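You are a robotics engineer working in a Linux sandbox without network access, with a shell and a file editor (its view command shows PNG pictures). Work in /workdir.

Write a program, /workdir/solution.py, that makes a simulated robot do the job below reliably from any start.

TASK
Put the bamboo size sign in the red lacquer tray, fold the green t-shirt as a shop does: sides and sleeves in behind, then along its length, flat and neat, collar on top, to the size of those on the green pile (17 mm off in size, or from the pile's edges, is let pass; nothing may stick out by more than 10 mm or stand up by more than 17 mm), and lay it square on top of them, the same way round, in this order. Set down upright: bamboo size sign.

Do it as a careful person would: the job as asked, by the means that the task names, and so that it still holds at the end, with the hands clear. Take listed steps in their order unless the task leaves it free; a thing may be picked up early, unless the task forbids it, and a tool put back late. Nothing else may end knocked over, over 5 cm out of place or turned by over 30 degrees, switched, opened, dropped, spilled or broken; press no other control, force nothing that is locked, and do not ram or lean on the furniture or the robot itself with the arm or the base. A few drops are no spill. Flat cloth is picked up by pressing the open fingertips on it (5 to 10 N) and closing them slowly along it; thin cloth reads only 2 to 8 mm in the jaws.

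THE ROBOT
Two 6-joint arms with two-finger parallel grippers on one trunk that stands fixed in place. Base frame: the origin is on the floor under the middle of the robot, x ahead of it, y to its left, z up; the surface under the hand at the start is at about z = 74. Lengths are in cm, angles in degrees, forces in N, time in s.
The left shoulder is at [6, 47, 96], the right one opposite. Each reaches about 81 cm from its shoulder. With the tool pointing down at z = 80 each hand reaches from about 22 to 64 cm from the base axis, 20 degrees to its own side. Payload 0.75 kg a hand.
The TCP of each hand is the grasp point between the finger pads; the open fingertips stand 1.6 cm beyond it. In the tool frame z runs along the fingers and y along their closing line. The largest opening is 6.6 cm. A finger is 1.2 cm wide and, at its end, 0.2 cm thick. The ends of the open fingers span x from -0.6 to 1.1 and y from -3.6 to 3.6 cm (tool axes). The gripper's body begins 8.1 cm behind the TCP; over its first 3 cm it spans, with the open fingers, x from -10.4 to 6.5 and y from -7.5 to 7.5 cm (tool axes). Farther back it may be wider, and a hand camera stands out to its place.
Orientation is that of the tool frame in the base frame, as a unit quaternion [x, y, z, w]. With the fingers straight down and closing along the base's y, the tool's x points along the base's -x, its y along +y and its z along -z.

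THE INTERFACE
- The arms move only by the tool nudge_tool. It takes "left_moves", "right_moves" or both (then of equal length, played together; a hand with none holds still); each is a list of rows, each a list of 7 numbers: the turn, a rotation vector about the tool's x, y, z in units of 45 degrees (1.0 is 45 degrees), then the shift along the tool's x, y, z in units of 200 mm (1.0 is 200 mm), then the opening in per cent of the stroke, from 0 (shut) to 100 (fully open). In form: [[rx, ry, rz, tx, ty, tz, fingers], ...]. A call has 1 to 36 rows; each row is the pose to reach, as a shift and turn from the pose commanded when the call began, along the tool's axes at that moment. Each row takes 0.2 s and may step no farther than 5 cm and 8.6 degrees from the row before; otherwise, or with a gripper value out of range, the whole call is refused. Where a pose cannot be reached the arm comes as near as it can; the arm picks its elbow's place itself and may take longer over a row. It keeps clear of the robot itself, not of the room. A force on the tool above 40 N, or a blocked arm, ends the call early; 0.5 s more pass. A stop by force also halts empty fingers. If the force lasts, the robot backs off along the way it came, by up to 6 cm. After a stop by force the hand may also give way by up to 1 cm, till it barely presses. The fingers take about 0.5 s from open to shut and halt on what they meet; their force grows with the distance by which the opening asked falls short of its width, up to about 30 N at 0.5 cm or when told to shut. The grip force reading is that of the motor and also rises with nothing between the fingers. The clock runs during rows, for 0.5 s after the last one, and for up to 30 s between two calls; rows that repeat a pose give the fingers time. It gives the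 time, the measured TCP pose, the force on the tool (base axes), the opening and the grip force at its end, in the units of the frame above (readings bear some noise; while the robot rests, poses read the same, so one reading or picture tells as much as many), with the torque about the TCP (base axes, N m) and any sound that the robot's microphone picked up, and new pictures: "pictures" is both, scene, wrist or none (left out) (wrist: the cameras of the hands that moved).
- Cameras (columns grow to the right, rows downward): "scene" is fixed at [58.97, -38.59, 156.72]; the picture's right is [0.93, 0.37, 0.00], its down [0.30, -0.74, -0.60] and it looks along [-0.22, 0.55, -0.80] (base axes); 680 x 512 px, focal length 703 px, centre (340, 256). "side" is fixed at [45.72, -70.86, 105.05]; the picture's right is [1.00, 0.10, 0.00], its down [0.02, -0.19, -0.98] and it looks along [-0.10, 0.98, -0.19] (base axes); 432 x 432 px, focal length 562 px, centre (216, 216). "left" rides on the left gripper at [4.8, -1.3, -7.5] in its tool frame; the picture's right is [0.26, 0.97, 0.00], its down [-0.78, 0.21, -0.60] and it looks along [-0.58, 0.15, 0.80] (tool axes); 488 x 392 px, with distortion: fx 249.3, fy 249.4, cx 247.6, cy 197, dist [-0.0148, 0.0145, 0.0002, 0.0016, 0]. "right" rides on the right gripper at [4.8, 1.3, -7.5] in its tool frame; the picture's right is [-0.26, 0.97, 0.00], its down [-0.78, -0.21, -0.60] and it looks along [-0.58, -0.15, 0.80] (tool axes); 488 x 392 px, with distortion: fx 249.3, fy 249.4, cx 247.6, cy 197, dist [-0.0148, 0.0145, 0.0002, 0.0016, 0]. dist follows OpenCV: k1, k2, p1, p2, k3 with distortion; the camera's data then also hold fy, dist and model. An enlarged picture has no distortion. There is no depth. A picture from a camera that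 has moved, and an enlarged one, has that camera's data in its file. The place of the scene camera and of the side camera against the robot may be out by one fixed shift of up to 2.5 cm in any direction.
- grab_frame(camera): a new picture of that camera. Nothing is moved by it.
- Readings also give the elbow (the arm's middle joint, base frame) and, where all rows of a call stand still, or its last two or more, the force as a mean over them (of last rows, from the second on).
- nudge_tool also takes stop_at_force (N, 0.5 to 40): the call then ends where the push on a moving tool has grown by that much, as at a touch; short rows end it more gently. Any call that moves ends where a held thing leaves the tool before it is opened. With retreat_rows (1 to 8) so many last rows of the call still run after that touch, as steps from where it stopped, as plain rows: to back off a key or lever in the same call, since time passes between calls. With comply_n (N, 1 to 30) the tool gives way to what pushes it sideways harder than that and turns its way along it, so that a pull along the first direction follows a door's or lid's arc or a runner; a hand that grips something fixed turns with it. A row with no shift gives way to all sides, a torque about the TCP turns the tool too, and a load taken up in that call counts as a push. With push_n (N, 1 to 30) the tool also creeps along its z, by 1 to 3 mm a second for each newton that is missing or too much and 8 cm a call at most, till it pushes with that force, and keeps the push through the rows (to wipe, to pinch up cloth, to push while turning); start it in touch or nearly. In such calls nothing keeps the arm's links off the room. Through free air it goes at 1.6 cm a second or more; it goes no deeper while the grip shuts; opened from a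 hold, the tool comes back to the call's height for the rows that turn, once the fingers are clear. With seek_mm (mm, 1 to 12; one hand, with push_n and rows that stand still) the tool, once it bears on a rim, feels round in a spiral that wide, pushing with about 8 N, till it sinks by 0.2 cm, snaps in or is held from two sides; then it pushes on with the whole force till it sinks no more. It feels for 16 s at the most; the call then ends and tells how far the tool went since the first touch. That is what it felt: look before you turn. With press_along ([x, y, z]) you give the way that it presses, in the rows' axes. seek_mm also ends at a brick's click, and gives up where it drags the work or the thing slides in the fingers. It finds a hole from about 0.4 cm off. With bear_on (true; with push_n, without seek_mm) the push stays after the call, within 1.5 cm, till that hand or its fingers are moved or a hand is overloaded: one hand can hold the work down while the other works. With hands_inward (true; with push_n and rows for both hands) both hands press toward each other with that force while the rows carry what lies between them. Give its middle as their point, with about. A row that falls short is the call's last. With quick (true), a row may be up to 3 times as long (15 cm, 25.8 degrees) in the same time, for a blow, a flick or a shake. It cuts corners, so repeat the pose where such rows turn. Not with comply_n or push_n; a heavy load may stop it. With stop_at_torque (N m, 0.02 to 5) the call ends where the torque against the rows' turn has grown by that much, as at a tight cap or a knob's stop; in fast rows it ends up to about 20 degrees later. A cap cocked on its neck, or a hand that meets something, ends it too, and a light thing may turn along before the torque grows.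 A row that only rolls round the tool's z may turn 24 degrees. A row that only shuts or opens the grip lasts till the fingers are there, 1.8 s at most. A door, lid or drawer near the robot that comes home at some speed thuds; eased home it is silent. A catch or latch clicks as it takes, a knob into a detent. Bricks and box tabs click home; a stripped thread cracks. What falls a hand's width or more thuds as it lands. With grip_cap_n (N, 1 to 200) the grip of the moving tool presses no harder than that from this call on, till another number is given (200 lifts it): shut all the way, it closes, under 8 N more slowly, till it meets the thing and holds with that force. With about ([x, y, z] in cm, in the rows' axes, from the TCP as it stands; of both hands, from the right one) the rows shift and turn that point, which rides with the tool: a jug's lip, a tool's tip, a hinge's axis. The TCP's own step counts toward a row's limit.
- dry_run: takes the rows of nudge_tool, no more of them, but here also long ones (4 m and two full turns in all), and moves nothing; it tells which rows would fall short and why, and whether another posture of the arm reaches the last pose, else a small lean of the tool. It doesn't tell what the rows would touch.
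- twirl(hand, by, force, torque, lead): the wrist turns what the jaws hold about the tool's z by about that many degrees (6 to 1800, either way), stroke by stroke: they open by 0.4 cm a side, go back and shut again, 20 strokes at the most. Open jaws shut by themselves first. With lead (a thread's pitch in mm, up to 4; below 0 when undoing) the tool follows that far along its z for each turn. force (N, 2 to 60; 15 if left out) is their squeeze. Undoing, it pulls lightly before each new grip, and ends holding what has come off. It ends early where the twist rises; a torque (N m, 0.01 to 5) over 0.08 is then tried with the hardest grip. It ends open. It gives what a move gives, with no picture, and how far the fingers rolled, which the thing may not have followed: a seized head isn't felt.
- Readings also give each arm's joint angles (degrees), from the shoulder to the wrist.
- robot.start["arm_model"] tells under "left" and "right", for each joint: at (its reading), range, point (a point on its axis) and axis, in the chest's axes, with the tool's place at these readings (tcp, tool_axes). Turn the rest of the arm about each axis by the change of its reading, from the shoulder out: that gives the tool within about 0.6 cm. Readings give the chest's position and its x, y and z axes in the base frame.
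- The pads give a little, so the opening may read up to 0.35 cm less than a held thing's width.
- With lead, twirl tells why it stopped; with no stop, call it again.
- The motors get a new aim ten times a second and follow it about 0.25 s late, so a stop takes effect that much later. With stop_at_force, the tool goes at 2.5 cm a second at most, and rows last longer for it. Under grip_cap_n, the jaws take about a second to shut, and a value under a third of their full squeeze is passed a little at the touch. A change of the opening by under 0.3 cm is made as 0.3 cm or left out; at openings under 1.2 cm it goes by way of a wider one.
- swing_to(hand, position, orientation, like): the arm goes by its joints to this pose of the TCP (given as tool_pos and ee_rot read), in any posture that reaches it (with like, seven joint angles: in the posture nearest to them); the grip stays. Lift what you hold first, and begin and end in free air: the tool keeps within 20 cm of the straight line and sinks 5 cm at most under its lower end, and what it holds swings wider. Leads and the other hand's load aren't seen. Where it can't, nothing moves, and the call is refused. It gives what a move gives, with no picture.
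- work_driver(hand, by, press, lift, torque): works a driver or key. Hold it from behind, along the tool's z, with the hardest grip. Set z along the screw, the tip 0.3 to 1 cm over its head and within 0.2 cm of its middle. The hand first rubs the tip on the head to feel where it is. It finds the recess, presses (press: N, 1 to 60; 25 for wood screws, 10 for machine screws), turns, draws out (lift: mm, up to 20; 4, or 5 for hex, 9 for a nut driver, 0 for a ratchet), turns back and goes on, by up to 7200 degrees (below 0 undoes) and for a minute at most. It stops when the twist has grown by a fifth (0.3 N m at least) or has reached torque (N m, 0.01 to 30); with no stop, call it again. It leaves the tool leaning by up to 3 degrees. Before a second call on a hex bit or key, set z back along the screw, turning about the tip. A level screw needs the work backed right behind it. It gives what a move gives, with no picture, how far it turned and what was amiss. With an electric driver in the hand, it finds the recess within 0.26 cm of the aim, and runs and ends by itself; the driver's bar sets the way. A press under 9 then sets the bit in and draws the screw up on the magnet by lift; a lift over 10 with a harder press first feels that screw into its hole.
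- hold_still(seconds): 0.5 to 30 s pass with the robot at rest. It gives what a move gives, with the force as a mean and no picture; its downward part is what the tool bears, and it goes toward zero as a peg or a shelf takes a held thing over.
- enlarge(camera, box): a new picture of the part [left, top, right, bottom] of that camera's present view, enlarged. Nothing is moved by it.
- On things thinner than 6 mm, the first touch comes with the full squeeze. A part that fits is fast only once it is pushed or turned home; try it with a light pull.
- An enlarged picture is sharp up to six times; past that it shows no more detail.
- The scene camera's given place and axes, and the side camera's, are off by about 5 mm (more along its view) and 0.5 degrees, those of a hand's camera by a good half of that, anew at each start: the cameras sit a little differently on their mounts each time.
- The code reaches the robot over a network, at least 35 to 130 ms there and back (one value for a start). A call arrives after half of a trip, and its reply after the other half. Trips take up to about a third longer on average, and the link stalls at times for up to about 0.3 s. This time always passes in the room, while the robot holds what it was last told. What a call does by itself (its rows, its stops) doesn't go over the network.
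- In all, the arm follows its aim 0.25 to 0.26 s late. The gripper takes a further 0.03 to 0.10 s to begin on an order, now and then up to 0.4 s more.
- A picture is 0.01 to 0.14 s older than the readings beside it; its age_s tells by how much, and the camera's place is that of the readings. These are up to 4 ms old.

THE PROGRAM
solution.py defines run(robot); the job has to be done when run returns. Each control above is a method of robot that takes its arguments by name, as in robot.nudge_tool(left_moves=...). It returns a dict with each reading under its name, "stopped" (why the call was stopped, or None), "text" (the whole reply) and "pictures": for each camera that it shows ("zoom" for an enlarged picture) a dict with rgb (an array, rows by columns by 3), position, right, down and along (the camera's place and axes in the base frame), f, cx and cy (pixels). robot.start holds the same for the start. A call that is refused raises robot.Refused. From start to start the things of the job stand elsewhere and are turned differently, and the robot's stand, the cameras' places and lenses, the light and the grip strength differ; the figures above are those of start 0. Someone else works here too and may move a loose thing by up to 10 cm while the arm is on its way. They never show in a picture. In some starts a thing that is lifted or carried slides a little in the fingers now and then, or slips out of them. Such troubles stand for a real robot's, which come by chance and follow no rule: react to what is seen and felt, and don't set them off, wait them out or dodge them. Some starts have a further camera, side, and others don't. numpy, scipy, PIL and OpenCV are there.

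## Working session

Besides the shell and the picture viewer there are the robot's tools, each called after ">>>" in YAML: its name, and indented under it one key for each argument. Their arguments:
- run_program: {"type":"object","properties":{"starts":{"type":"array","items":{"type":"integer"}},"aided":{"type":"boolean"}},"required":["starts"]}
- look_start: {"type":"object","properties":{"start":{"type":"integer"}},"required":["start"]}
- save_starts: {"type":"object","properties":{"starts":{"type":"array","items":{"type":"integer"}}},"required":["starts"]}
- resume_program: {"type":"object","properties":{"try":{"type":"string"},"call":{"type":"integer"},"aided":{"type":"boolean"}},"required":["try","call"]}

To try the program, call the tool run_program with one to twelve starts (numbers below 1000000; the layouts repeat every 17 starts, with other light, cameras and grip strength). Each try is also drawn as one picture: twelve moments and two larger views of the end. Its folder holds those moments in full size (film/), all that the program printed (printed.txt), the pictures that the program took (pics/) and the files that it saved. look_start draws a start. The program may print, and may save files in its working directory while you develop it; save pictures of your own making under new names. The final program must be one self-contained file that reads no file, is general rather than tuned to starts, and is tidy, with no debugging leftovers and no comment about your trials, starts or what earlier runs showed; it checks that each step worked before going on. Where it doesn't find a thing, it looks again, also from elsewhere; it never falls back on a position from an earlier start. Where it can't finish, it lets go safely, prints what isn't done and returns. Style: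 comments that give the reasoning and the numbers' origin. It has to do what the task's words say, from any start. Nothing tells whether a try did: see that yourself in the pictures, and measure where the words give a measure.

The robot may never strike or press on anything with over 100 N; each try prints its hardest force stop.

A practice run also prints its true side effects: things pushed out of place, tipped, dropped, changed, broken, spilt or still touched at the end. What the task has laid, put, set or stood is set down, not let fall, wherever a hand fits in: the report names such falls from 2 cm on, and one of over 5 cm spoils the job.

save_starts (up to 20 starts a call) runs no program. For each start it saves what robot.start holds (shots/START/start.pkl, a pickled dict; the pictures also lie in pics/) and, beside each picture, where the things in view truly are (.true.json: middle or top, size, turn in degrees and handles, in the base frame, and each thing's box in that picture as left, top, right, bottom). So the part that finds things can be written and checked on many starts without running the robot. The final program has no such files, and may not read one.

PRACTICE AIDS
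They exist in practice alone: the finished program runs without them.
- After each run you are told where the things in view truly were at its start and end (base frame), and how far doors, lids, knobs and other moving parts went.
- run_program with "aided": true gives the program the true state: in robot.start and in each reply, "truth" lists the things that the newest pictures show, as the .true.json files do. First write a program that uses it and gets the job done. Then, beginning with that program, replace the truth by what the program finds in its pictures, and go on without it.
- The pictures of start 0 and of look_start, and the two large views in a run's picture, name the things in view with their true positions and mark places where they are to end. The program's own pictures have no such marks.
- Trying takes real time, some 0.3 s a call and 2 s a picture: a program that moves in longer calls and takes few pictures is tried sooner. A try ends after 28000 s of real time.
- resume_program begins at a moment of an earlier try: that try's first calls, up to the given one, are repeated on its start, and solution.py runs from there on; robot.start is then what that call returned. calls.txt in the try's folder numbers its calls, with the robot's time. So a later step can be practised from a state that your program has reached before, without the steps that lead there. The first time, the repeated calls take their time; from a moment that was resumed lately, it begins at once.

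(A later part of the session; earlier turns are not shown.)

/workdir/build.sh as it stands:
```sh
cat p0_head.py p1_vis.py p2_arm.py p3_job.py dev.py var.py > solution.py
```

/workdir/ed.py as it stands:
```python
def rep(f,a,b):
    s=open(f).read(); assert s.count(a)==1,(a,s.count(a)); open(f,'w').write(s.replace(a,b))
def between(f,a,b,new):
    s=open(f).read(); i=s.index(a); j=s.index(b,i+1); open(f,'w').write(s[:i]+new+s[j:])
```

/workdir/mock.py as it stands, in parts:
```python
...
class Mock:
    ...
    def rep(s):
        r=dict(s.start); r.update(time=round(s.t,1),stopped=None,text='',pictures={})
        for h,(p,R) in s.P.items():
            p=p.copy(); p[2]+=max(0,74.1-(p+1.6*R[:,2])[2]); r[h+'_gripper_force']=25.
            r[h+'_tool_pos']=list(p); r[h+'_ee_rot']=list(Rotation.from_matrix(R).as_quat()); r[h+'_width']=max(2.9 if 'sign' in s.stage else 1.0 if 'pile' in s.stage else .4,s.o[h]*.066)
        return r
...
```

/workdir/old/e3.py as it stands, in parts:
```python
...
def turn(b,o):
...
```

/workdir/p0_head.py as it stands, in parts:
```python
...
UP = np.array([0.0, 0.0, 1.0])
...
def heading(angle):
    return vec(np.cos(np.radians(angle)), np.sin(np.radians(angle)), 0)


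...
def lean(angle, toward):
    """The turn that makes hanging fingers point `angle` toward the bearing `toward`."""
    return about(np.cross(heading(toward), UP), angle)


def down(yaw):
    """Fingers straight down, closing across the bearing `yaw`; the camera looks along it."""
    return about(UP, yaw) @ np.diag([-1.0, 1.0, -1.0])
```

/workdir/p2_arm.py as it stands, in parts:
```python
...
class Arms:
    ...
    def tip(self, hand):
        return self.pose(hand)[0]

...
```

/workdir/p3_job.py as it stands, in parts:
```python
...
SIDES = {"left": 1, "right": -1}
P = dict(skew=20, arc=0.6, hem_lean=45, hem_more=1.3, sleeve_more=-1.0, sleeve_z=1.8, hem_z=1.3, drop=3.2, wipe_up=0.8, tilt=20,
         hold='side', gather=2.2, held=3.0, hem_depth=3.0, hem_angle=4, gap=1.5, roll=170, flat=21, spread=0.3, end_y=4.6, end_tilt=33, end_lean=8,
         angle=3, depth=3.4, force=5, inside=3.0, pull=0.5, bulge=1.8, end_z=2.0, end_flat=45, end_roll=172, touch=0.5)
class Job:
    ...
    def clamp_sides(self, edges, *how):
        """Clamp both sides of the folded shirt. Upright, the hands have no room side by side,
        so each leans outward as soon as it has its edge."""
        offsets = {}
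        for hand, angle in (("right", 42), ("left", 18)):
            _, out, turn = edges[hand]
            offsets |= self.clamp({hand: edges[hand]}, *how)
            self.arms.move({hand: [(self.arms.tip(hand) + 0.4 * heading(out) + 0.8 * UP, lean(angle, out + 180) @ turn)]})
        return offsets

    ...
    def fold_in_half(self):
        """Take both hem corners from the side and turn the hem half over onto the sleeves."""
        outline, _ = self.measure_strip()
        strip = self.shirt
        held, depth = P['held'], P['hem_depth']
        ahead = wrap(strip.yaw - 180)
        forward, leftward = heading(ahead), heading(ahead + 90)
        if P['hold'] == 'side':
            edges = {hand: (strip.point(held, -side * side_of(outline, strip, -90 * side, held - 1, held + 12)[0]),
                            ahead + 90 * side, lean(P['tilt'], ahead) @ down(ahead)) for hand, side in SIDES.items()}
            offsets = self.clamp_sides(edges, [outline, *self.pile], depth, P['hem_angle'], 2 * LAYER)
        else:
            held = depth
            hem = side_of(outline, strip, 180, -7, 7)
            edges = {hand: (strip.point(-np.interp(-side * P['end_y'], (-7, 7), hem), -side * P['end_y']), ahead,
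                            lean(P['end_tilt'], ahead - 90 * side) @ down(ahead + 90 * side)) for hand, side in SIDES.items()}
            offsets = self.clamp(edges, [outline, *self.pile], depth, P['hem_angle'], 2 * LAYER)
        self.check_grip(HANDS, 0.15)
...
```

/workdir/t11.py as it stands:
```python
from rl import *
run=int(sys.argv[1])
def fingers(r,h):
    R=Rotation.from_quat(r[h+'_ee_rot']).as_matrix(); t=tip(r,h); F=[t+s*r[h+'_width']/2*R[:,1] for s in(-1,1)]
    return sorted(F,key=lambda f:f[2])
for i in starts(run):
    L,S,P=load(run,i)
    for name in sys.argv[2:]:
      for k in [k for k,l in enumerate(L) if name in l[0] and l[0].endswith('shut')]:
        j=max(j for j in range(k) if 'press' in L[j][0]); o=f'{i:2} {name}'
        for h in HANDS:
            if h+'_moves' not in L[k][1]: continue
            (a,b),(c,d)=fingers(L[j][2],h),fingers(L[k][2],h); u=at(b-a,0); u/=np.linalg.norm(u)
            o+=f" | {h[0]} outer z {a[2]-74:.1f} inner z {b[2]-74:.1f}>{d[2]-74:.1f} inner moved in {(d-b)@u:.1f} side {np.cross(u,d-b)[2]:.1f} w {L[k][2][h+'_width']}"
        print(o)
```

```bash
cd /workdir && K="fold_in_half l pile" python3 mock.py q 29 | cut -c1-170 | awk 'NR%2==0'; K="fold_in_half l reach" python3 mock.py q 56 | cut -c1-170| awk 'NR%3==0'
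```

```text
l pile 1.7 ([53.2, 4.1, 76.9], [-0.05, -0.56, -0.83]) ([52.9, -5.1, 76.9], [-0.04, 0.55, -0.84])
l pile 1.1 ([53.7, 5.0, 75.1], [-0.05, -0.56, -0.83]) ([53.5, -5.8, 75.1], [-0.04, 0.55, -0.84])
l pile 1.1 ([53.7, 5.0, 75.1], [-0.05, -0.56, -0.83]) ([53.5, -5.8, 75.1], [-0.04, 0.55, -0.84])
l pile 1.1 ([53.7, 5.0, 75.1], [-0.05, -0.56, -0.83]) ([53.5, -5.8, 75.1], [-0.04, 0.55, -0.84])
l pile 1.1 ([53.7, 5.0, 75.1], [-0.05, -0.56, -0.83]) ([53.5, -5.8, 75.1], [-0.04, 0.55, -0.84])
l pile 0.2 ([52.6, 4.1, 73.6], [-0.05, -0.56, -0.83]) ([52.4, -4.9, 73.6], [-0.04, 0.55, -0.84])
l pile 0.1 ([51.6, 4.1, 73.6], [-0.05, -0.56, -0.83]) ([51.5, -4.8, 73.6], [-0.04, 0.55, -0.84])
l pile 0.0 ([50.7, 4.1, 73.5], [-0.05, -0.56, -0.83]) ([50.5, -4.8, 73.5], [-0.04, 0.55, -0.84])
l pile 1.5 ([50.1, 4.4, 75.4], [-0.03, -0.56, -0.83]) ([49.9, -5.0, 75.4], [-0.02, 0.55, -0.84])
l pile 2.2 ([38.3, 4.9, 78.3], [0.1, -0.55, -0.83]) ([38.0, -4.9, 78.3], [0.13, 0.54, -0.83])
l pile 1.2 ([37.9, 4.9, 77.2], [0.1, -0.55, -0.83]) ([37.6, -4.9, 77.2], [0.13, 0.54, -0.83])
l pile 1.9 ([34.9, 4.9, 78.0], [0.1, -0.55, -0.83]) ([34.6, -4.9, 78.0], [0.13, 0.54, -0.83])
l reach 1.1 ([57.7, 5.5, 73.6], [0.34, -0.08, -0.94]) ([57.2, -5.9, 74.9], [0.36, 0.62, -0.7])
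l reach 0.1 ([57.6, 4.0, 73.5], [0.34, -0.08, -0.94]) ([57.2, -5.9, 74.9], [0.36, 0.62, -0.7])
```

```bash
cd /workdir && python3 - <<'E'
from ed import *
f='p3_job.py'
rep(f,"ahead + 90 * side, lean(P['tilt'], ahead) @ down(ahead)) for hand, side","ahead + 90 * side, lean(25, ahead) @ down(ahead)) for hand, side")
rep(f,"""self.arms.tip(hand) + 0.4 * heading(out) + 0.8 * UP, lean(angle, out + 180) @ turn)""","""self.arms.tip(hand) + 0.4 * heading(out) + 0.8 * UP, lean(angle, out + 180) @ lean(min(12 if hand == 'right' else 20, np.degrees(np.arccos(-turn[2, 2]))), out - 90 * SIDES[hand]) @ down(out - 90 * SIDES[hand]))""")
E
cat > var.py <<'E'
STOP_AT = None
VARIANTS = {0: dict(hold='end'), 5: dict(hold='end', hem_angle=7, angle=0), 6: dict(hold='end', end_y=5.6, angle=6), 19: dict(hold='end', hem_depth=3.6, depth=4.2), 56: dict(hold='end', hem_angle=1, depth=2.7),
 51: dict(hold='end', hem_depth=2.4, end_y=4, angle=0, depth=4.2),
 18: dict(gather=0, angle=6, depth=4.2), 29: dict(hem_angle=1, force=8), 39: dict(hem_angle=7, hem_depth=3.6, angle=-3), 44: dict(inside=4.5), 50: dict(hem_depth=3.8, gather=1.2, pull=1.2), 68: dict(gather=3.2, angle=6, depth=2.7)}
E
sh build.sh; python3 mock.py q 44 6 51 19 29 50 18 56 39 68
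```

```text
44 sim time 159 {'fold_second_side l platform': 0.3, 'fold_in_half l j6': 1.6, 'fold_in_half l pile': 1.2, 'lay_on_pile l pile': 1.3}
6 sim time 149 {'fold_second_side l platform': 0.3, 'turn_strip l platform': 1.7, 'fold_in_half l table': 1.5, 'fold_in_half r table': 1.8, 'lay_on_pile r reach': 1.6}
51 sim time 150 {'move_sign l wall': 1.3, 'fold_second_side l platform': 0.3, 'turn_strip l platform': 1.7, 'fold_in_half l table': 1.0, 'fold_in_half r table': 1.8, 'lay_on_pile hands': 1.8, 'lay_on_pile l pile': 1.6}
19 sim time 149 {'fold_second_side l platform': 0.3, 'turn_strip l platform': 1.7, 'fold_in_half l table': 1.5, 'fold_in_half r table': 1.7, 'lay_on_pile r reach': 1.7}
29 sim time 160 {'fold_second_side l platform': 0.3, 'fold_in_half l j6': 1.6, 'fold_in_half l reach': 1.6, 'lay_on_pile l pile': 1.3}
50 sim time 159 {'fold_second_side l platform': 0.3, 'fold_in_half l j6': 1.8, 'fold_in_half l reach': 1.7, 'lay_on_pile l pile': 1.3}
18 sim time 159 {'fold_second_side l platform': 0.3, 'fold_in_half l j6': 1.5, 'lay_on_pile l pile': 1.2}
56 sim time 149 {'fold_second_side l platform': 0.3, 'turn_strip l platform': 1.7, 'lay_on_pile r reach': 1.6, 'lay_on_pile l pile': 1.3}
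39 sim time 160 {'fold_second_side l platform': 0.3, 'lay_on_pile r reach': 1.7}
68 sim time 160 {'move_sign l wall': 1.3, 'fold_second_side l platform': 0.3, 'fold_in_half hands': 0.9, 'fold_in_half l j6': 1.7, 'fold_in_half l reach': 1.6, 'lay_on_pile r reach': 1.7, 'lay_on_pile l pile': 1.3}
```

>>> run_program:
  starts: [0,5,6,18,19,29,39,44,50,51,56,68]
  aided: true

```text
start 0: the program ran to its end; ended at 168 s after 144 calls; force stops 0; side effects: none; picture: runs/014_start0/film.png
truly, at the start (base frame, cm): bamboo size sign middle [33.2, 31.3, 80.9], turned -83.0 degrees; red lacquer tray top [64.4, 30.9, 74.5], turned -81.0 degrees; green t-shirt middle [44.7, -6.5, 74.2], its own corners (two of the hem, then the upper outer ends) [[21.9, 10.6, 74.2], [21.2, -22.7, 74.2], [55.7, -32.0, 74.3], [56.7, 18.5, 74.3]], the middle of its top edge [65.0, -6.9, 74.2], 100% lying open; folded green t-shirt middle [33.5, 31.7, 77.1], turned -87.0 degrees; folded green t-shirt middle [34.7, 31.1, 75.0], turned -90.0 degrees; tea towel middle [37.4, 58.1, 75.4], its own corners [[40.0, 56.5, 74.1], [45.5, 52.7, 74.1], [32.6, 50.9, 74.1], [26.9, 67.8, 74.7]], 37% lying open; lacquer tray middle [64.4, 30.9, 74.6], turned -81.0 degrees
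truly, at the end (base frame, cm): bamboo size sign middle [64.5, 30.7, 77.2], turned -70.0 degrees; red lacquer tray top [64.4, 30.9, 74.5], turned -81.0 degrees; green t-shirt middle [31.5, 33.5, 80.1], its own corners (two of the hem, then the upper outer ends) [[42.2, 33.6, 78.5], [41.2, 31.1, 78.7], [34.8, 35.9, 79.1], [31.7, 32.9, 82.9]], the middle of its top edge [39.1, 37.2, 81.8], 22% lying open; folded green t-shirt middle [33.5, 31.7, 77.1], turned -87.0 degrees; folded green t-shirt middle [34.7, 31.1, 75.0], turned -90.0 degrees

start 5: the program ran to its end; ended at 169 s after 144 calls; force stops 0; side effects: none; picture: runs/014_start5/film.png
truly, at the start (base frame, cm): bamboo size sign middle [32.7, 32.5, 80.9], turned -82.0 degrees; red lacquer tray top [59.1, 37.2, 74.5], turned -91.0 degrees; green t-shirt middle [48.6, -7.7, 74.2], its own corners (two of the hem, then the upper outer ends) [[27.1, 11.1, 74.2], [24.0, -22.1, 74.2], [57.7, -33.8, 74.3], [62.4, 16.4, 74.3]], the middle of its top edge [68.8, -9.5, 74.2], 100% lying open; folded green t-shirt middle [33.0, 32.9, 77.1], turned -86.0 degrees; folded green t-shirt middle [34.4, 32.4, 75.0], turned -88.0 degrees; lacquer tray middle [59.1, 37.2, 74.6], turned -91.0 degrees; tea towel middle [37.4, 58.1, 75.4], its own corners [[40.0, 56.5, 74.1], [45.5, 52.7, 74.1], [32.6, 50.9, 74.1], [26.9, 67.8, 74.7]], 37% lying open
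truly, at the end (base frame, cm): bamboo size sign middle [59.6, 36.8, 77.2], turned -72.0 degrees; red lacquer tray top [59.1, 37.2, 74.5], turned -91.0 degrees; green t-shirt middle [27.1, 35.0, 79.4], its own corners (two of the hem, then the upper outer ends) [[39.6, 37.1, 78.4], [33.7, 27.6, 80.0], [15.7, 32.4, 66.8], [25.7, 37.8, 83.0]], the middle of its top edge [30.4, 34.3, 82.5], 22% lying open; folded green t-shirt middle [33.0, 32.9, 77.1], turned -86.0 degrees; folded green t-shirt middle [34.4, 32.4, 75.0], turned -88.0 degrees
solution.py:705: RuntimeWarning: invalid value encountered in arccos
  self.arms.move({hand: [(self.arms.tip(hand) + 0.4 * heading(out) + 0.8 * UP, lean(angle, out + 180) @ lean(min(12 if hand == 'right' else 20, np.degrees(np.arccos(-turn[2, 2]))), out - 90 * SIDES[hand]) @ down(out - 90 * SIDES[hand]))]})

start 6: the program ran to its end; ended at 179 s after 145 calls; force stops 0; side effects: none; picture: runs/014_start6/film.png
truly, at the start (base frame, cm): bamboo size sign middle [33.4, 32.3, 80.9], turned -81.0 degrees; red lacquer tray top [58.5, 34.1, 74.5], turned -100.0 degrees; green t-shirt middle [47.4, -5.6, 74.2], its own corners (two of the hem, then the upper outer ends) [[25.5, 12.8, 74.2], [23.1, -20.4, 74.2], [57.0, -31.5, 74.3], [60.5, 18.7, 74.3]], the middle of its top edge [67.6, -7.0, 74.2], 100% lying open; folded green t-shirt middle [33.7, 32.6, 77.1], turned -85.0 degrees; folded green t-shirt middle [35.0, 32.2, 75.0], turned -87.0 degrees; lacquer tray middle [58.5, 34.1, 74.6], turned -100.0 degrees; tea towel middle [37.4, 58.1, 75.4], its own corners [[40.0, 56.5, 74.1], [45.5, 52.7, 74.1], [32.6, 50.9, 74.1], [26.9, 67.8, 74.7]], 37% lying open
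truly, at the end (base frame, cm): bamboo size sign middle [57.9, 34.2, 77.2], turned -89.0 degrees; red lacquer tray top [58.5, 34.1, 74.5], turned -100.0 degrees; green t-shirt middle [32.6, 34.7, 79.6], its own corners (two of the hem, then the upper outer ends) [[40.2, 37.4, 78.3], [41.1, 34.4, 79.7], [33.5, 39.9, 79.2], [36.9, 32.0, 80.7]], the middle of its top edge [43.0, 34.4, 80.1], 25% lying open; folded green t-shirt middle [33.7, 32.6, 77.1], turned -85.0 degrees; folded green t-shirt middle [35.0, 32.2, 75.0], turned -87.0 degrees

start 18: the program ran to its end; ended at 189 s after 149 calls; force stops 0; side effects: none; picture: runs/014_start18/film.png
truly, at the start (base frame, cm): bamboo size sign middle [32.7, 29.7, 80.9], turned -89.0 degrees; red lacquer tray top [58.6, 30.2, 74.5], turned -65.0 degrees; green t-shirt middle [46.5, -10.8, 74.2], its own corners (two of the hem, then the upper outer ends) [[23.5, 6.0, 74.2], [23.2, -27.2, 74.2], [57.8, -36.1, 74.3], [58.2, 14.3, 74.3]], the middle of its top edge [66.8, -11.0, 74.2], 100% lying open; folded green t-shirt middle [33.0, 30.0, 77.1], turned -93.0 degrees; folded green t-shirt middle [34.0, 28.9, 75.0], turned -96.0 degrees; lacquer tray middle [58.6, 30.2, 74.6], turned -65.0 degrees; tea towel middle [37.4, 53.1, 75.4], its own corners [[40.0, 51.5, 74.1], [45.5, 47.7, 74.1], [32.6, 45.9, 74.1], [26.9, 62.8, 74.7]], 37% lying open
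truly, at the end (base frame, cm): bamboo size sign middle [59.3, 29.5, 77.2], turned -64.0 degrees; red lacquer tray top [58.6, 30.2, 74.5], turned -65.0 degrees; green t-shirt middle [31.8, 30.9, 79.4], its own corners (two of the hem, then the upper outer ends) [[42.7, 36.8, 79.2], [39.3, 23.2, 79.4], [33.3, 36.2, 78.7], [33.0, 25.9, 79.3]], the middle of its top edge [40.6, 29.7, 79.1], 29% lying open; folded green t-shirt middle [33.0, 30.0, 77.1], turned -93.0 degrees; folded green t-shirt middle [34.0, 28.9, 75.0], turned -96.0 degrees; tea towel middle [37.4, 53.1, 75.4], its own corners [[40.0, 51.5, 74.1], [45.5, 47.7, 74.1], [32.6, 45.9, 74.1], [26.9, 62.8, 74.7]], 37% lying open

start 19: the program ran to its end; ended at 169 s after 144 calls; force stops 0; side effects: none; picture: runs/014_start19/film.png
truly, at the start (base frame, cm): bamboo size sign middle [33.1, 32.9, 80.9], turned -81.0 degrees; red lacquer tray top [63.3, 33.7, 74.5], turned -67.0 degrees; green t-shirt middle [47.5, -6.2, 74.2], its own corners (two of the hem, then the upper outer ends) [[24.6, 10.7, 74.2], [24.2, -22.6, 74.2], [58.7, -31.6, 74.3], [59.2, 18.9, 74.2]], the middle of its top edge [67.8, -6.5, 74.2], 100% lying open; folded green t-shirt middle [33.4, 33.3, 77.1], turned -85.0 degrees; folded green t-shirt middle [34.8, 32.9, 75.0], turned -87.0 degrees; tea towel middle [37.4, 58.1, 75.4], its own corners [[40.0, 56.5, 74.1], [45.5, 52.7, 74.1], [32.6, 50.9, 74.1], [26.9, 67.8, 74.7]], 37% lying open; lacquer tray middle [63.3, 33.7, 74.6], turned -67.0 degrees
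truly, at the end (base frame, cm): bamboo size sign middle [64.5, 33.1, 77.2], turned -65.0 degrees; red lacquer tray top [63.3, 33.7, 74.5], turned -67.0 degrees; green t-shirt middle [31.6, 36.3, 80.4], its own corners (two of the hem, then the upper outer ends) [[39.9, 35.6, 78.3], [35.5, 25.7, 79.2], [36.4, 38.1, 81.1], [31.3, 31.2, 80.9]], the middle of its top edge [37.5, 29.6, 80.0], 22% lying open; folded green t-shirt middle [33.4, 33.3, 77.1], turned -85.0 degrees; folded green t-shirt middle [34.8, 32.9, 75.0], turned -87.0 degrees

start 29: the program ran to its end; ended at 189 s after 150 calls; force stops 0; side effects: none; picture: runs/014_start29/film.png
truly, at the start (base frame, cm): bamboo size sign middle [38.3, 30.3, 80.9], turned -87.0 degrees; red lacquer tray top [60.5, 34.6, 74.5], turned -98.0 degrees; green t-shirt middle [49.4, -10.7, 74.2], its own corners (two of the hem, then the upper outer ends) [[27.4, 7.4, 74.2], [25.2, -25.8, 74.2], [59.2, -36.7, 74.3], [62.5, 13.7, 74.3]], the middle of its top edge [69.7, -12.1, 74.2], 100% lying open; folded green t-shirt middle [38.7, 30.6, 77.1], turned -91.0 degrees; folded green t-shirt middle [39.7, 29.7, 75.0], turned -93.0 degrees; lacquer tray middle [60.5, 34.6, 74.6], turned -98.0 degrees; tea towel middle [42.4, 53.1, 75.4], its own corners [[45.0, 51.5, 74.1], [50.5, 47.7, 74.1], [37.6, 45.9, 74.1], [31.9, 62.8, 74.7]], 37% lying open
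truly, at the end (base frame, cm): bamboo size sign middle [60.3, 34.4, 77.2], turned -74.0 degrees; red lacquer tray top [60.5, 34.6, 74.5], turned -98.0 degrees; green t-shirt middle [35.2, 31.7, 79.8], its own corners (two of the hem, then the upper outer ends) [[44.7, 33.5, 79.4], [43.6, 29.7, 79.1], [35.9, 37.9, 79.4], [36.6, 28.1, 79.3]], the middle of its top edge [42.6, 33.5, 78.7], 24% lying open; folded green t-shirt middle [38.7, 30.6, 77.1], turned -91.0 degrees; folded green t-shirt middle [39.7, 29.7, 75.0], turned -93.0 degrees

start 39: the program ran to its end; ended at 185 s after 150 calls; force stops 0; side effects: none; picture: runs/014_start39/film.png
truly, at the start (base frame, cm): bamboo size sign middle [32.7, 32.5, 80.9], turned -82.0 degrees; red lacquer tray top [59.1, 37.2, 74.5], turned -91.0 degrees; green t-shirt middle [48.6, -7.7, 74.2], its own corners (two of the hem, then the upper outer ends) [[27.1, 11.1, 74.2], [24.0, -22.1, 74.2], [57.7, -33.8, 74.3], [62.4, 16.4, 74.3]], the middle of its top edge [68.8, -9.5, 74.2], 100% lying open; folded green t-shirt middle [33.0, 32.9, 77.1], turned -86.0 degrees; folded green t-shirt middle [34.4, 32.4, 75.0], turned -88.0 degrees; lacquer tray middle [59.1, 37.2, 74.6], turned -91.0 degrees; tea towel middle [37.4, 58.1, 75.4], its own corners [[40.0, 56.5, 74.1], [45.5, 52.7, 74.1], [32.6, 50.9, 74.1], [26.9, 67.8, 74.7]], 37% lying open
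truly, at the end (base frame, cm): bamboo size sign middle [59.6, 36.6, 77.2], turned -72.0 degrees; red lacquer tray top [59.1, 37.2, 74.5], turned -91.0 degrees; green t-shirt middle [28.4, 35.0, 80.0], its own corners (two of the hem, then the upper outer ends) [[40.4, 36.0, 79.8], [39.7, 31.8, 79.3], [30.6, 34.2, 82.2], [24.2, 37.7, 82.2]], the middle of its top edge [30.3, 43.1, 80.8], 27% lying open; folded green t-shirt middle [33.0, 32.9, 77.1], turned -86.0 degrees; folded green t-shirt middle [34.4, 32.4, 75.0], turned -88.0 degrees

start 44: the program ran to its end; ended at 177 s after 149 calls; force stops 0; side effects: none; picture: runs/014_start44/film.png
truly, at the start (base frame, cm): bamboo size sign middle [37.9, 29.6, 80.9], turned -79.0 degrees; red lacquer tray top [62.3, 30.3, 74.5], turned -81.0 degrees; green t-shirt middle [51.0, -12.2, 74.2], its own corners (two of the hem, then the upper outer ends) [[30.7, 7.8, 74.2], [25.6, -25.1, 74.2], [58.4, -38.8, 74.2], [66.2, 11.0, 74.3]], the middle of its top edge [71.1, -15.3, 74.2], 100% lying open; folded green t-shirt middle [38.1, 29.9, 77.1], turned -83.0 degrees; folded green t-shirt middle [39.5, 29.7, 75.0], turned -86.0 degrees; tea towel middle [42.4, 53.1, 75.4], its own corners [[45.0, 51.5, 74.1], [50.5, 47.7, 74.1], [37.6, 45.9, 74.1], [31.9, 62.8, 74.7]], 37% lying open; lacquer tray middle [62.3, 30.3, 74.6], turned -81.0 degrees
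truly, at the end (base frame, cm): bamboo size sign middle [63.0, 30.0, 77.2], turned -73.0 degrees; red lacquer tray top [62.3, 30.3, 74.5], turned -81.0 degrees; green t-shirt middle [35.1, 30.9, 79.7], its own corners (two of the hem, then the upper outer ends) [[44.4, 32.5, 78.8], [42.7, 26.3, 79.4], [39.1, 35.5, 79.4], [35.9, 27.2, 79.0]], the middle of its top edge [38.7, 28.1, 83.5], 25% lying open; folded green t-shirt middle [38.1, 29.9, 77.1], turned -83.0 degrees; folded green t-shirt middle [39.5, 29.7, 75.0], turned -86.0 degrees

start 50: the program ran to its end; ended at 176 s after 150 calls; force stops 0; side effects: none; picture: runs/014_start50/film.png
truly, at the start (base frame, cm): bamboo size sign middle [38.4, 31.2, 80.9], turned -90.0 degrees; red lacquer tray top [65.3, 29.7, 74.5], turned -93.0 degrees; green t-shirt middle [50.4, -12.1, 74.2], its own corners (two of the hem, then the upper outer ends) [[29.4, 7.2, 74.2], [25.5, -25.9, 74.2], [58.8, -38.5, 74.3], [64.7, 11.6, 74.3]], the middle of its top edge [70.6, -14.4, 74.2], 100% lying open; folded green t-shirt middle [38.7, 31.5, 77.1], turned -94.0 degrees; folded green t-shirt middle [39.7, 30.2, 75.0], turned -96.0 degrees; tea towel middle [42.4, 53.1, 75.4], its own corners [[45.0, 51.5, 74.1], [50.5, 47.7, 74.1], [37.6, 45.9, 74.1], [31.9, 62.8, 74.7]], 37% lying open; lacquer tray middle [65.3, 29.7, 74.6], turned -93.0 degrees
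truly, at the end (base frame, cm): bamboo size sign middle [65.7, 29.5, 77.2], turned -76.0 degrees; red lacquer tray top [65.3, 29.7, 74.5], turned -93.0 degrees; green t-shirt middle [35.4, 33.7, 79.6], its own corners (two of the hem, then the upper outer ends) [[46.8, 39.5, 80.1], [30.0, 42.7, 75.0], [41.7, 30.0, 78.4], [36.6, 27.8, 78.6]], the middle of its top edge [45.2, 30.8, 78.3], 29% lying open; folded green t-shirt middle [38.7, 31.5, 77.1], turned -94.0 degrees; folded green t-shirt middle [39.7, 30.2, 75.0], turned -96.0 degrees

start 51: the program ran to its end; ended at 117 s after 97 calls; force stops 0; side effects: none; picture: runs/014_start51/film.png
truly, at the start (base frame, cm): bamboo size sign middle [33.2, 31.3, 80.9], turned -83.0 degrees; red lacquer tray top [64.4, 30.9, 74.5], turned -81.0 degrees; green t-shirt middle [44.7, -6.5, 74.2], its own corners (two of the hem, then the upper outer ends) [[21.9, 10.6, 74.2], [21.2, -22.7, 74.2], [55.7, -32.0, 74.3], [56.7, 18.5, 74.3]], the middle of its top edge [65.0, -6.9, 74.2], 100% lying open; folded green t-shirt middle [33.5, 31.7, 77.1], turned -87.0 degrees; folded green t-shirt middle [34.7, 31.1, 75.0], turned -90.0 degrees; lacquer tray middle [64.4, 30.9, 74.6], turned -81.0 degrees; tea towel middle [37.4, 58.1, 75.4], its own corners [[40.0, 56.5, 74.1], [45.5, 52.7, 74.1], [32.6, 50.9, 74.1], [26.9, 67.8, 74.7]], 37% lying open
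truly, at the end (base frame, cm): bamboo size sign middle [64.7, 30.7, 77.2], turned -69.0 degrees; red lacquer tray top [64.4, 30.9, 74.5], turned -81.0 degrees; green t-shirt middle [43.0, -1.8, 75.3], its own corners (two of the hem, then the upper outer ends) [[35.2, 0.8, 75.1], [34.4, -3.1, 75.9], [39.3, 2.5, 75.4], [37.6, -7.3, 74.5]], the middle of its top edge [30.1, -1.0, 74.2], 30% lying open; folded green t-shirt middle [33.5, 31.7, 77.1], turned -87.0 degrees; folded green t-shirt middle [34.7, 31.1, 75.0], turned -90.0 degrees

start 56: the program ran to its end; ended at 171 s after 144 calls; force stops 0; side effects: none; picture: runs/014_start56/film.png
truly, at the start (base frame, cm): bamboo size sign middle [32.7, 32.5, 80.9], turned -82.0 degrees; red lacquer tray top [59.1, 37.2, 74.5], turned -91.0 degrees; green t-shirt middle [48.6, -7.7, 74.2], its own corners (two of the hem, then the upper outer ends) [[27.1, 11.1, 74.2], [24.0, -22.1, 74.2], [57.7, -33.8, 74.3], [62.4, 16.4, 74.3]], the middle of its top edge [68.8, -9.5, 74.2], 100% lying open; folded green t-shirt middle [33.0, 32.9, 77.1], turned -86.0 degrees; folded green t-shirt middle [34.4, 32.4, 75.0], turned -88.0 degrees; tea towel middle [37.4, 58.1, 75.4], its own corners [[40.0, 56.5, 74.1], [45.5, 52.7, 74.1], [32.6, 50.9, 74.1], [26.9, 67.8, 74.7]], 37% lying open; lacquer tray middle [59.1, 37.2, 74.6], turned -91.0 degrees
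truly, at the end (base frame, cm): bamboo size sign middle [59.6, 36.8, 77.2], turned -72.0 degrees; red lacquer tray top [59.1, 37.2, 74.5], turned -91.0 degrees; green t-shirt middle [31.4, 33.6, 79.7], its own corners (two of the hem, then the upper outer ends) [[39.7, 39.5, 78.9], [40.2, 35.1, 79.1], [31.7, 38.2, 80.5], [34.5, 28.3, 79.6]], the middle of its top edge [40.9, 34.6, 81.0], 24% lying open; folded green t-shirt middle [33.0, 32.9, 77.1], turned -86.0 degrees; folded green t-shirt middle [34.4, 32.4, 75.0], turned -88.0 degrees

start 68: the program ran to its end; ended at 182 s after 149 calls; force stops 0; side effects: none; picture: runs/014_start68/film.png
truly, at the start (base frame, cm): bamboo size sign middle [33.2, 31.3, 80.9], turned -83.0 degrees; red lacquer tray top [64.4, 30.9, 74.5], turned -81.0 degrees; green t-shirt middle [44.7, -6.5, 74.2], its own corners (two of the hem, then the upper outer ends) [[21.9, 10.6, 74.2], [21.2, -22.7, 74.2], [55.7, -32.0, 74.3], [56.7, 18.5, 74.3]], the middle of its top edge [65.0, -6.9, 74.2], 100% lying open; folded green t-shirt middle [33.5, 31.7, 77.1], turned -87.0 degrees; folded green t-shirt middle [34.7, 31.1, 75.0], turned -90.0 degrees; lacquer tray middle [64.4, 30.9, 74.6], turned -81.0 degrees; tea towel middle [37.4, 58.1, 75.4], its own corners [[40.0, 56.5, 74.1], [45.5, 52.7, 74.1], [32.6, 50.9, 74.1], [26.9, 67.8, 74.7]], 37% lying open
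truly, at the end (base frame, cm): bamboo size sign middle [64.8, 31.3, 77.2], turned -69.0 degrees; red lacquer tray top [64.4, 30.9, 74.5], turned -81.0 degrees; green t-shirt middle [30.7, 31.3, 79.4], its own corners (two of the hem, then the upper outer ends) [[39.3, 33.2, 79.2], [38.5, 26.0, 79.4], [32.5, 36.4, 79.2], [34.2, 27.2, 79.6]], the middle of its top edge [39.6, 29.2, 78.6], 27% lying open; folded green t-shirt middle [33.6, 31.7, 77.1], turned -87.0 degrees; folded green t-shirt middle [34.8, 31.1, 75.0], turned -90.0 degrees
```

```bash
cd /workdir; python3 t12.py 014; python3 t11.py 014 half lay; grep -A12 Traceback runs/014_*/log.txt | grep -E "Error|Failed"; python3 tops.py 014 5.5 half,lay; cat t12.py tops.py
```

```text
 0 | hem [54.9  1.5] [54.3 -3. ] neck [15.7 -0.8 69.6] top 76.1 | hem [32.8  0.9] [32.3 -5.1] neck [31.3 -0.3 74.2] top 78.4 | hem [42.2 33.6] [41.2 31.1] neck [39.1 37.2 81.8] top 84.5
 5 | hem [54.5  1.4] [54.5 -3.8] neck [15.9 -1.5 69.6] top 76.1 | hem [33.8  1. ] [33.5 -5. ] neck [30.4 -1.2 74.2] top 79.0 | hem [39.6 37.1] [33.7 27.6] neck [30.4 34.3 82.5] top 85.5
 6 | hem [54.3 -0.4] [53.8 -4.6] neck [15.9  0.4 69.1] top 76.1 | hem [34.5  0. ] [35.2 -4.2] neck [31.7 -1.2 74.2] top 77.9 | hem [40.2 37.4] [41.1 34.4] neck [43.  34.4 80.1] top 82.4
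18 | hem [60.9  1.1] [60.4 -3. ] neck [18.6 -1.4 74.2] top 76.1 | hem [33.1  6.4] [36.3 -8.2] neck [32.8 -0.9 74.2] top 78.8 | hem [42.7 36.8] [39.3 23.2] neck [40.6 29.7 79.1] top 82.6
19 | hem [55.4  0.8] [55.1 -3.4] neck [15.9 -0.2 70.4] top 76.4 | hem [33.7  1.2] [34.2 -4. ] neck [29.4 -0.9 74.2] top 78.4 | hem [39.9 35.6] [35.5 25.7] neck [37.5 29.6 80. ] top 83.9
29 | hem [61.1  0.6] [61.4 -4.5] neck [20.7 -2.3 71. ] top 76.1 | hem [33.   2.4] [33.7 -7. ] neck [31.4 -1.  74.2] top 78.9 | hem [44.7 33.5] [43.6 29.7] neck [42.6 33.5 78.7] top 83.8
39 | hem [61.2  0.1] [61.  -4.8] neck [19.3 -0.1 74.2] top 76.5 | hem [33.   4.4] [34. -8.] neck [30.8 -1.7 74.2] top 78.6 | hem [40.4 36. ] [39.7 31.8] neck [30.3 43.1 80.8] top 83.4
44 | hem [61.9  0.8] [61.2 -2.5] neck [20.8 -1.  71.4] top 76.3 | hem [32.4  3.3] [35.  -6.9] neck [30.4 -0.1 74.2] top 78.2 | hem [44.4 32.5] [42.7 26.3] neck [38.7 28.1 83.5] top 85.8
50 | hem [61.5  0.4] [60.6 -3.8] neck [21.  -0.8 71. ] top 76.2 | hem [32.9  4.6] [34.5 -7.4] neck [32.  -3.9 74.2] top 78.8 | hem [46.8 39.5] [30.  42.7] neck [45.2 30.8 78.3] top 82.5
51 | hem [54.2  0.4] [53.9 -3.8] neck [16.1 -0.2 68.6] top 76.8 | hem [35.2  0.8] [34.4 -3.1] neck [30.1 -1.  74.2] top 79.9 | hem [35.2  0.8] [34.4 -3.1] neck [30.1 -1.  74.2] top 79.9
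56 | hem [54.7  0.7] [54.5 -3.1] neck [16.1 -2.2 69.5] top 76.2 | hem [33.3  1.1] [33.3 -4.1] neck [31.1 -2.4 74.2] top 78.3 | hem [39.7 39.5] [40.2 35.1] neck [40.9 34.6 81. ] top 82.9
68 | hem [61.8  0. ] [61.2 -4.5] neck [19.5 -0.1 74.2] top 76.6 | hem [33.5  2.8] [33.9 -5.9] neck [29.7  0.7 74.2] top 79.0 | hem [39.3 33.2] [38.5 26. ] neck [39.6 29.2 78.6] top 82.7
 0 half | l outer z 0.2 inner z 0.3>0.3 inner moved in -0.4 side 0.1 w 0.32 | r outer z 0.6 inner z 0.6>0.6 inner moved in -1.1 side 0.5 w 0.52
 5 half | l outer z 0.5 inner z 0.6>0.5 inner moved in -4.1 side 0.1 w 0.26 | r outer z 0.2 inner z 0.2>0.2 inner moved in -4.2 side -0.3 w 0.37
 6 half | l outer z 0.2 inner z 0.7>0.3 inner moved in -4.1 side -0.1 w 0.51 | r outer z -0.1 inner z 0.3>0.1 inner moved in -0.1 side -0.1 w 0.74
19 half | l outer z -0.2 inner z 0.3>-0.0 inner moved in -4.8 side -0.3 w 0.34 | r outer z 0.0 inner z 0.1>0.2 inner moved in -0.5 side 0.1 w 0.43
51 half | l outer z 0.3 inner z 0.7>0.4 inner moved in -3.4 side -0.1 w 0.26 | r outer z 0.4 inner z 0.6>0.5 inner moved in -0.4 side 0.0 w 0.31
56 half | l outer z 0.5 inner z 0.8>0.6 inner moved in -4.3 side 0.3 w 0.22 | r outer z 0.2 inner z 0.2>0.2 inner moved in -0.8 side 0.2 w 0.78
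from rl import *
run=int(sys.argv[1])
for i in starts(run):
    L,S,P=load(run,i); o=f'{i:2}'
    for n in ('fold_in_half','lay_on_pile','end'):
        k=([s[1] for s in S if s[0]==n]+[1e9])[0]
        Q=[t for p in P if p['k']<=k for t in p['truth'] or [] if t['name']=='green t-shirt']
        if not Q: continue
        t=Q[-1]; c=np.array(t['own_corners'])
        o+=f" | hem {c[0,:2].round(1)} {c[1,:2].round(1)} neck {np.round(t['neck'],1)} top {t['top_z']:.1f}"
    print(o)
"""python3 tops.py RUN scale stage,stage starts... : top views at the lookout after each stage"""
from rl import *
run=int(sys.argv[1]); s=float(sys.argv[2]); names=sys.argv[3].split(','); ims=[]
I=list(map(int,sys.argv[4:])) or starts(run)
for n in names:
  for i in I:
    L,S,P=load(run,i); st=S[1][2]
    k=[j for j,x in enumerate(S) if n in x[0]]
    Q=[]
    if k:
        lo=S[k[0]][1]; hi=S[k[0]+1][1] if k[0]+1<len(S) else 1e9
        Q=[p for p in P if lo<p['k']<=hi and 'look' in p['who'] and p['c'] in HANDS][-2:]
    if len(Q)<2: ims.append(np.zeros((9,9,3),np.uint8)); continue
    y0,y1=(-36,22) if n in('first','second','turn_shirt') else (-5,53) if n=='lay' else (-26,32)
    A,B=[tp(mkview(p,st,True),s=s,x0=16,x1=72,y0=y0,y1=y1,z=78.2 if n=='lay' else 74.8) for p in Q]
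    c=int((y1+(8 if n in('first','second','turn_shirt') else 22))*s); A[:,c:]=B[:,c:]; ims.append(label(A,f'{i} {n}'))
grid(ims,min(len(I),max(1,int(1950/(58*s)))))
```

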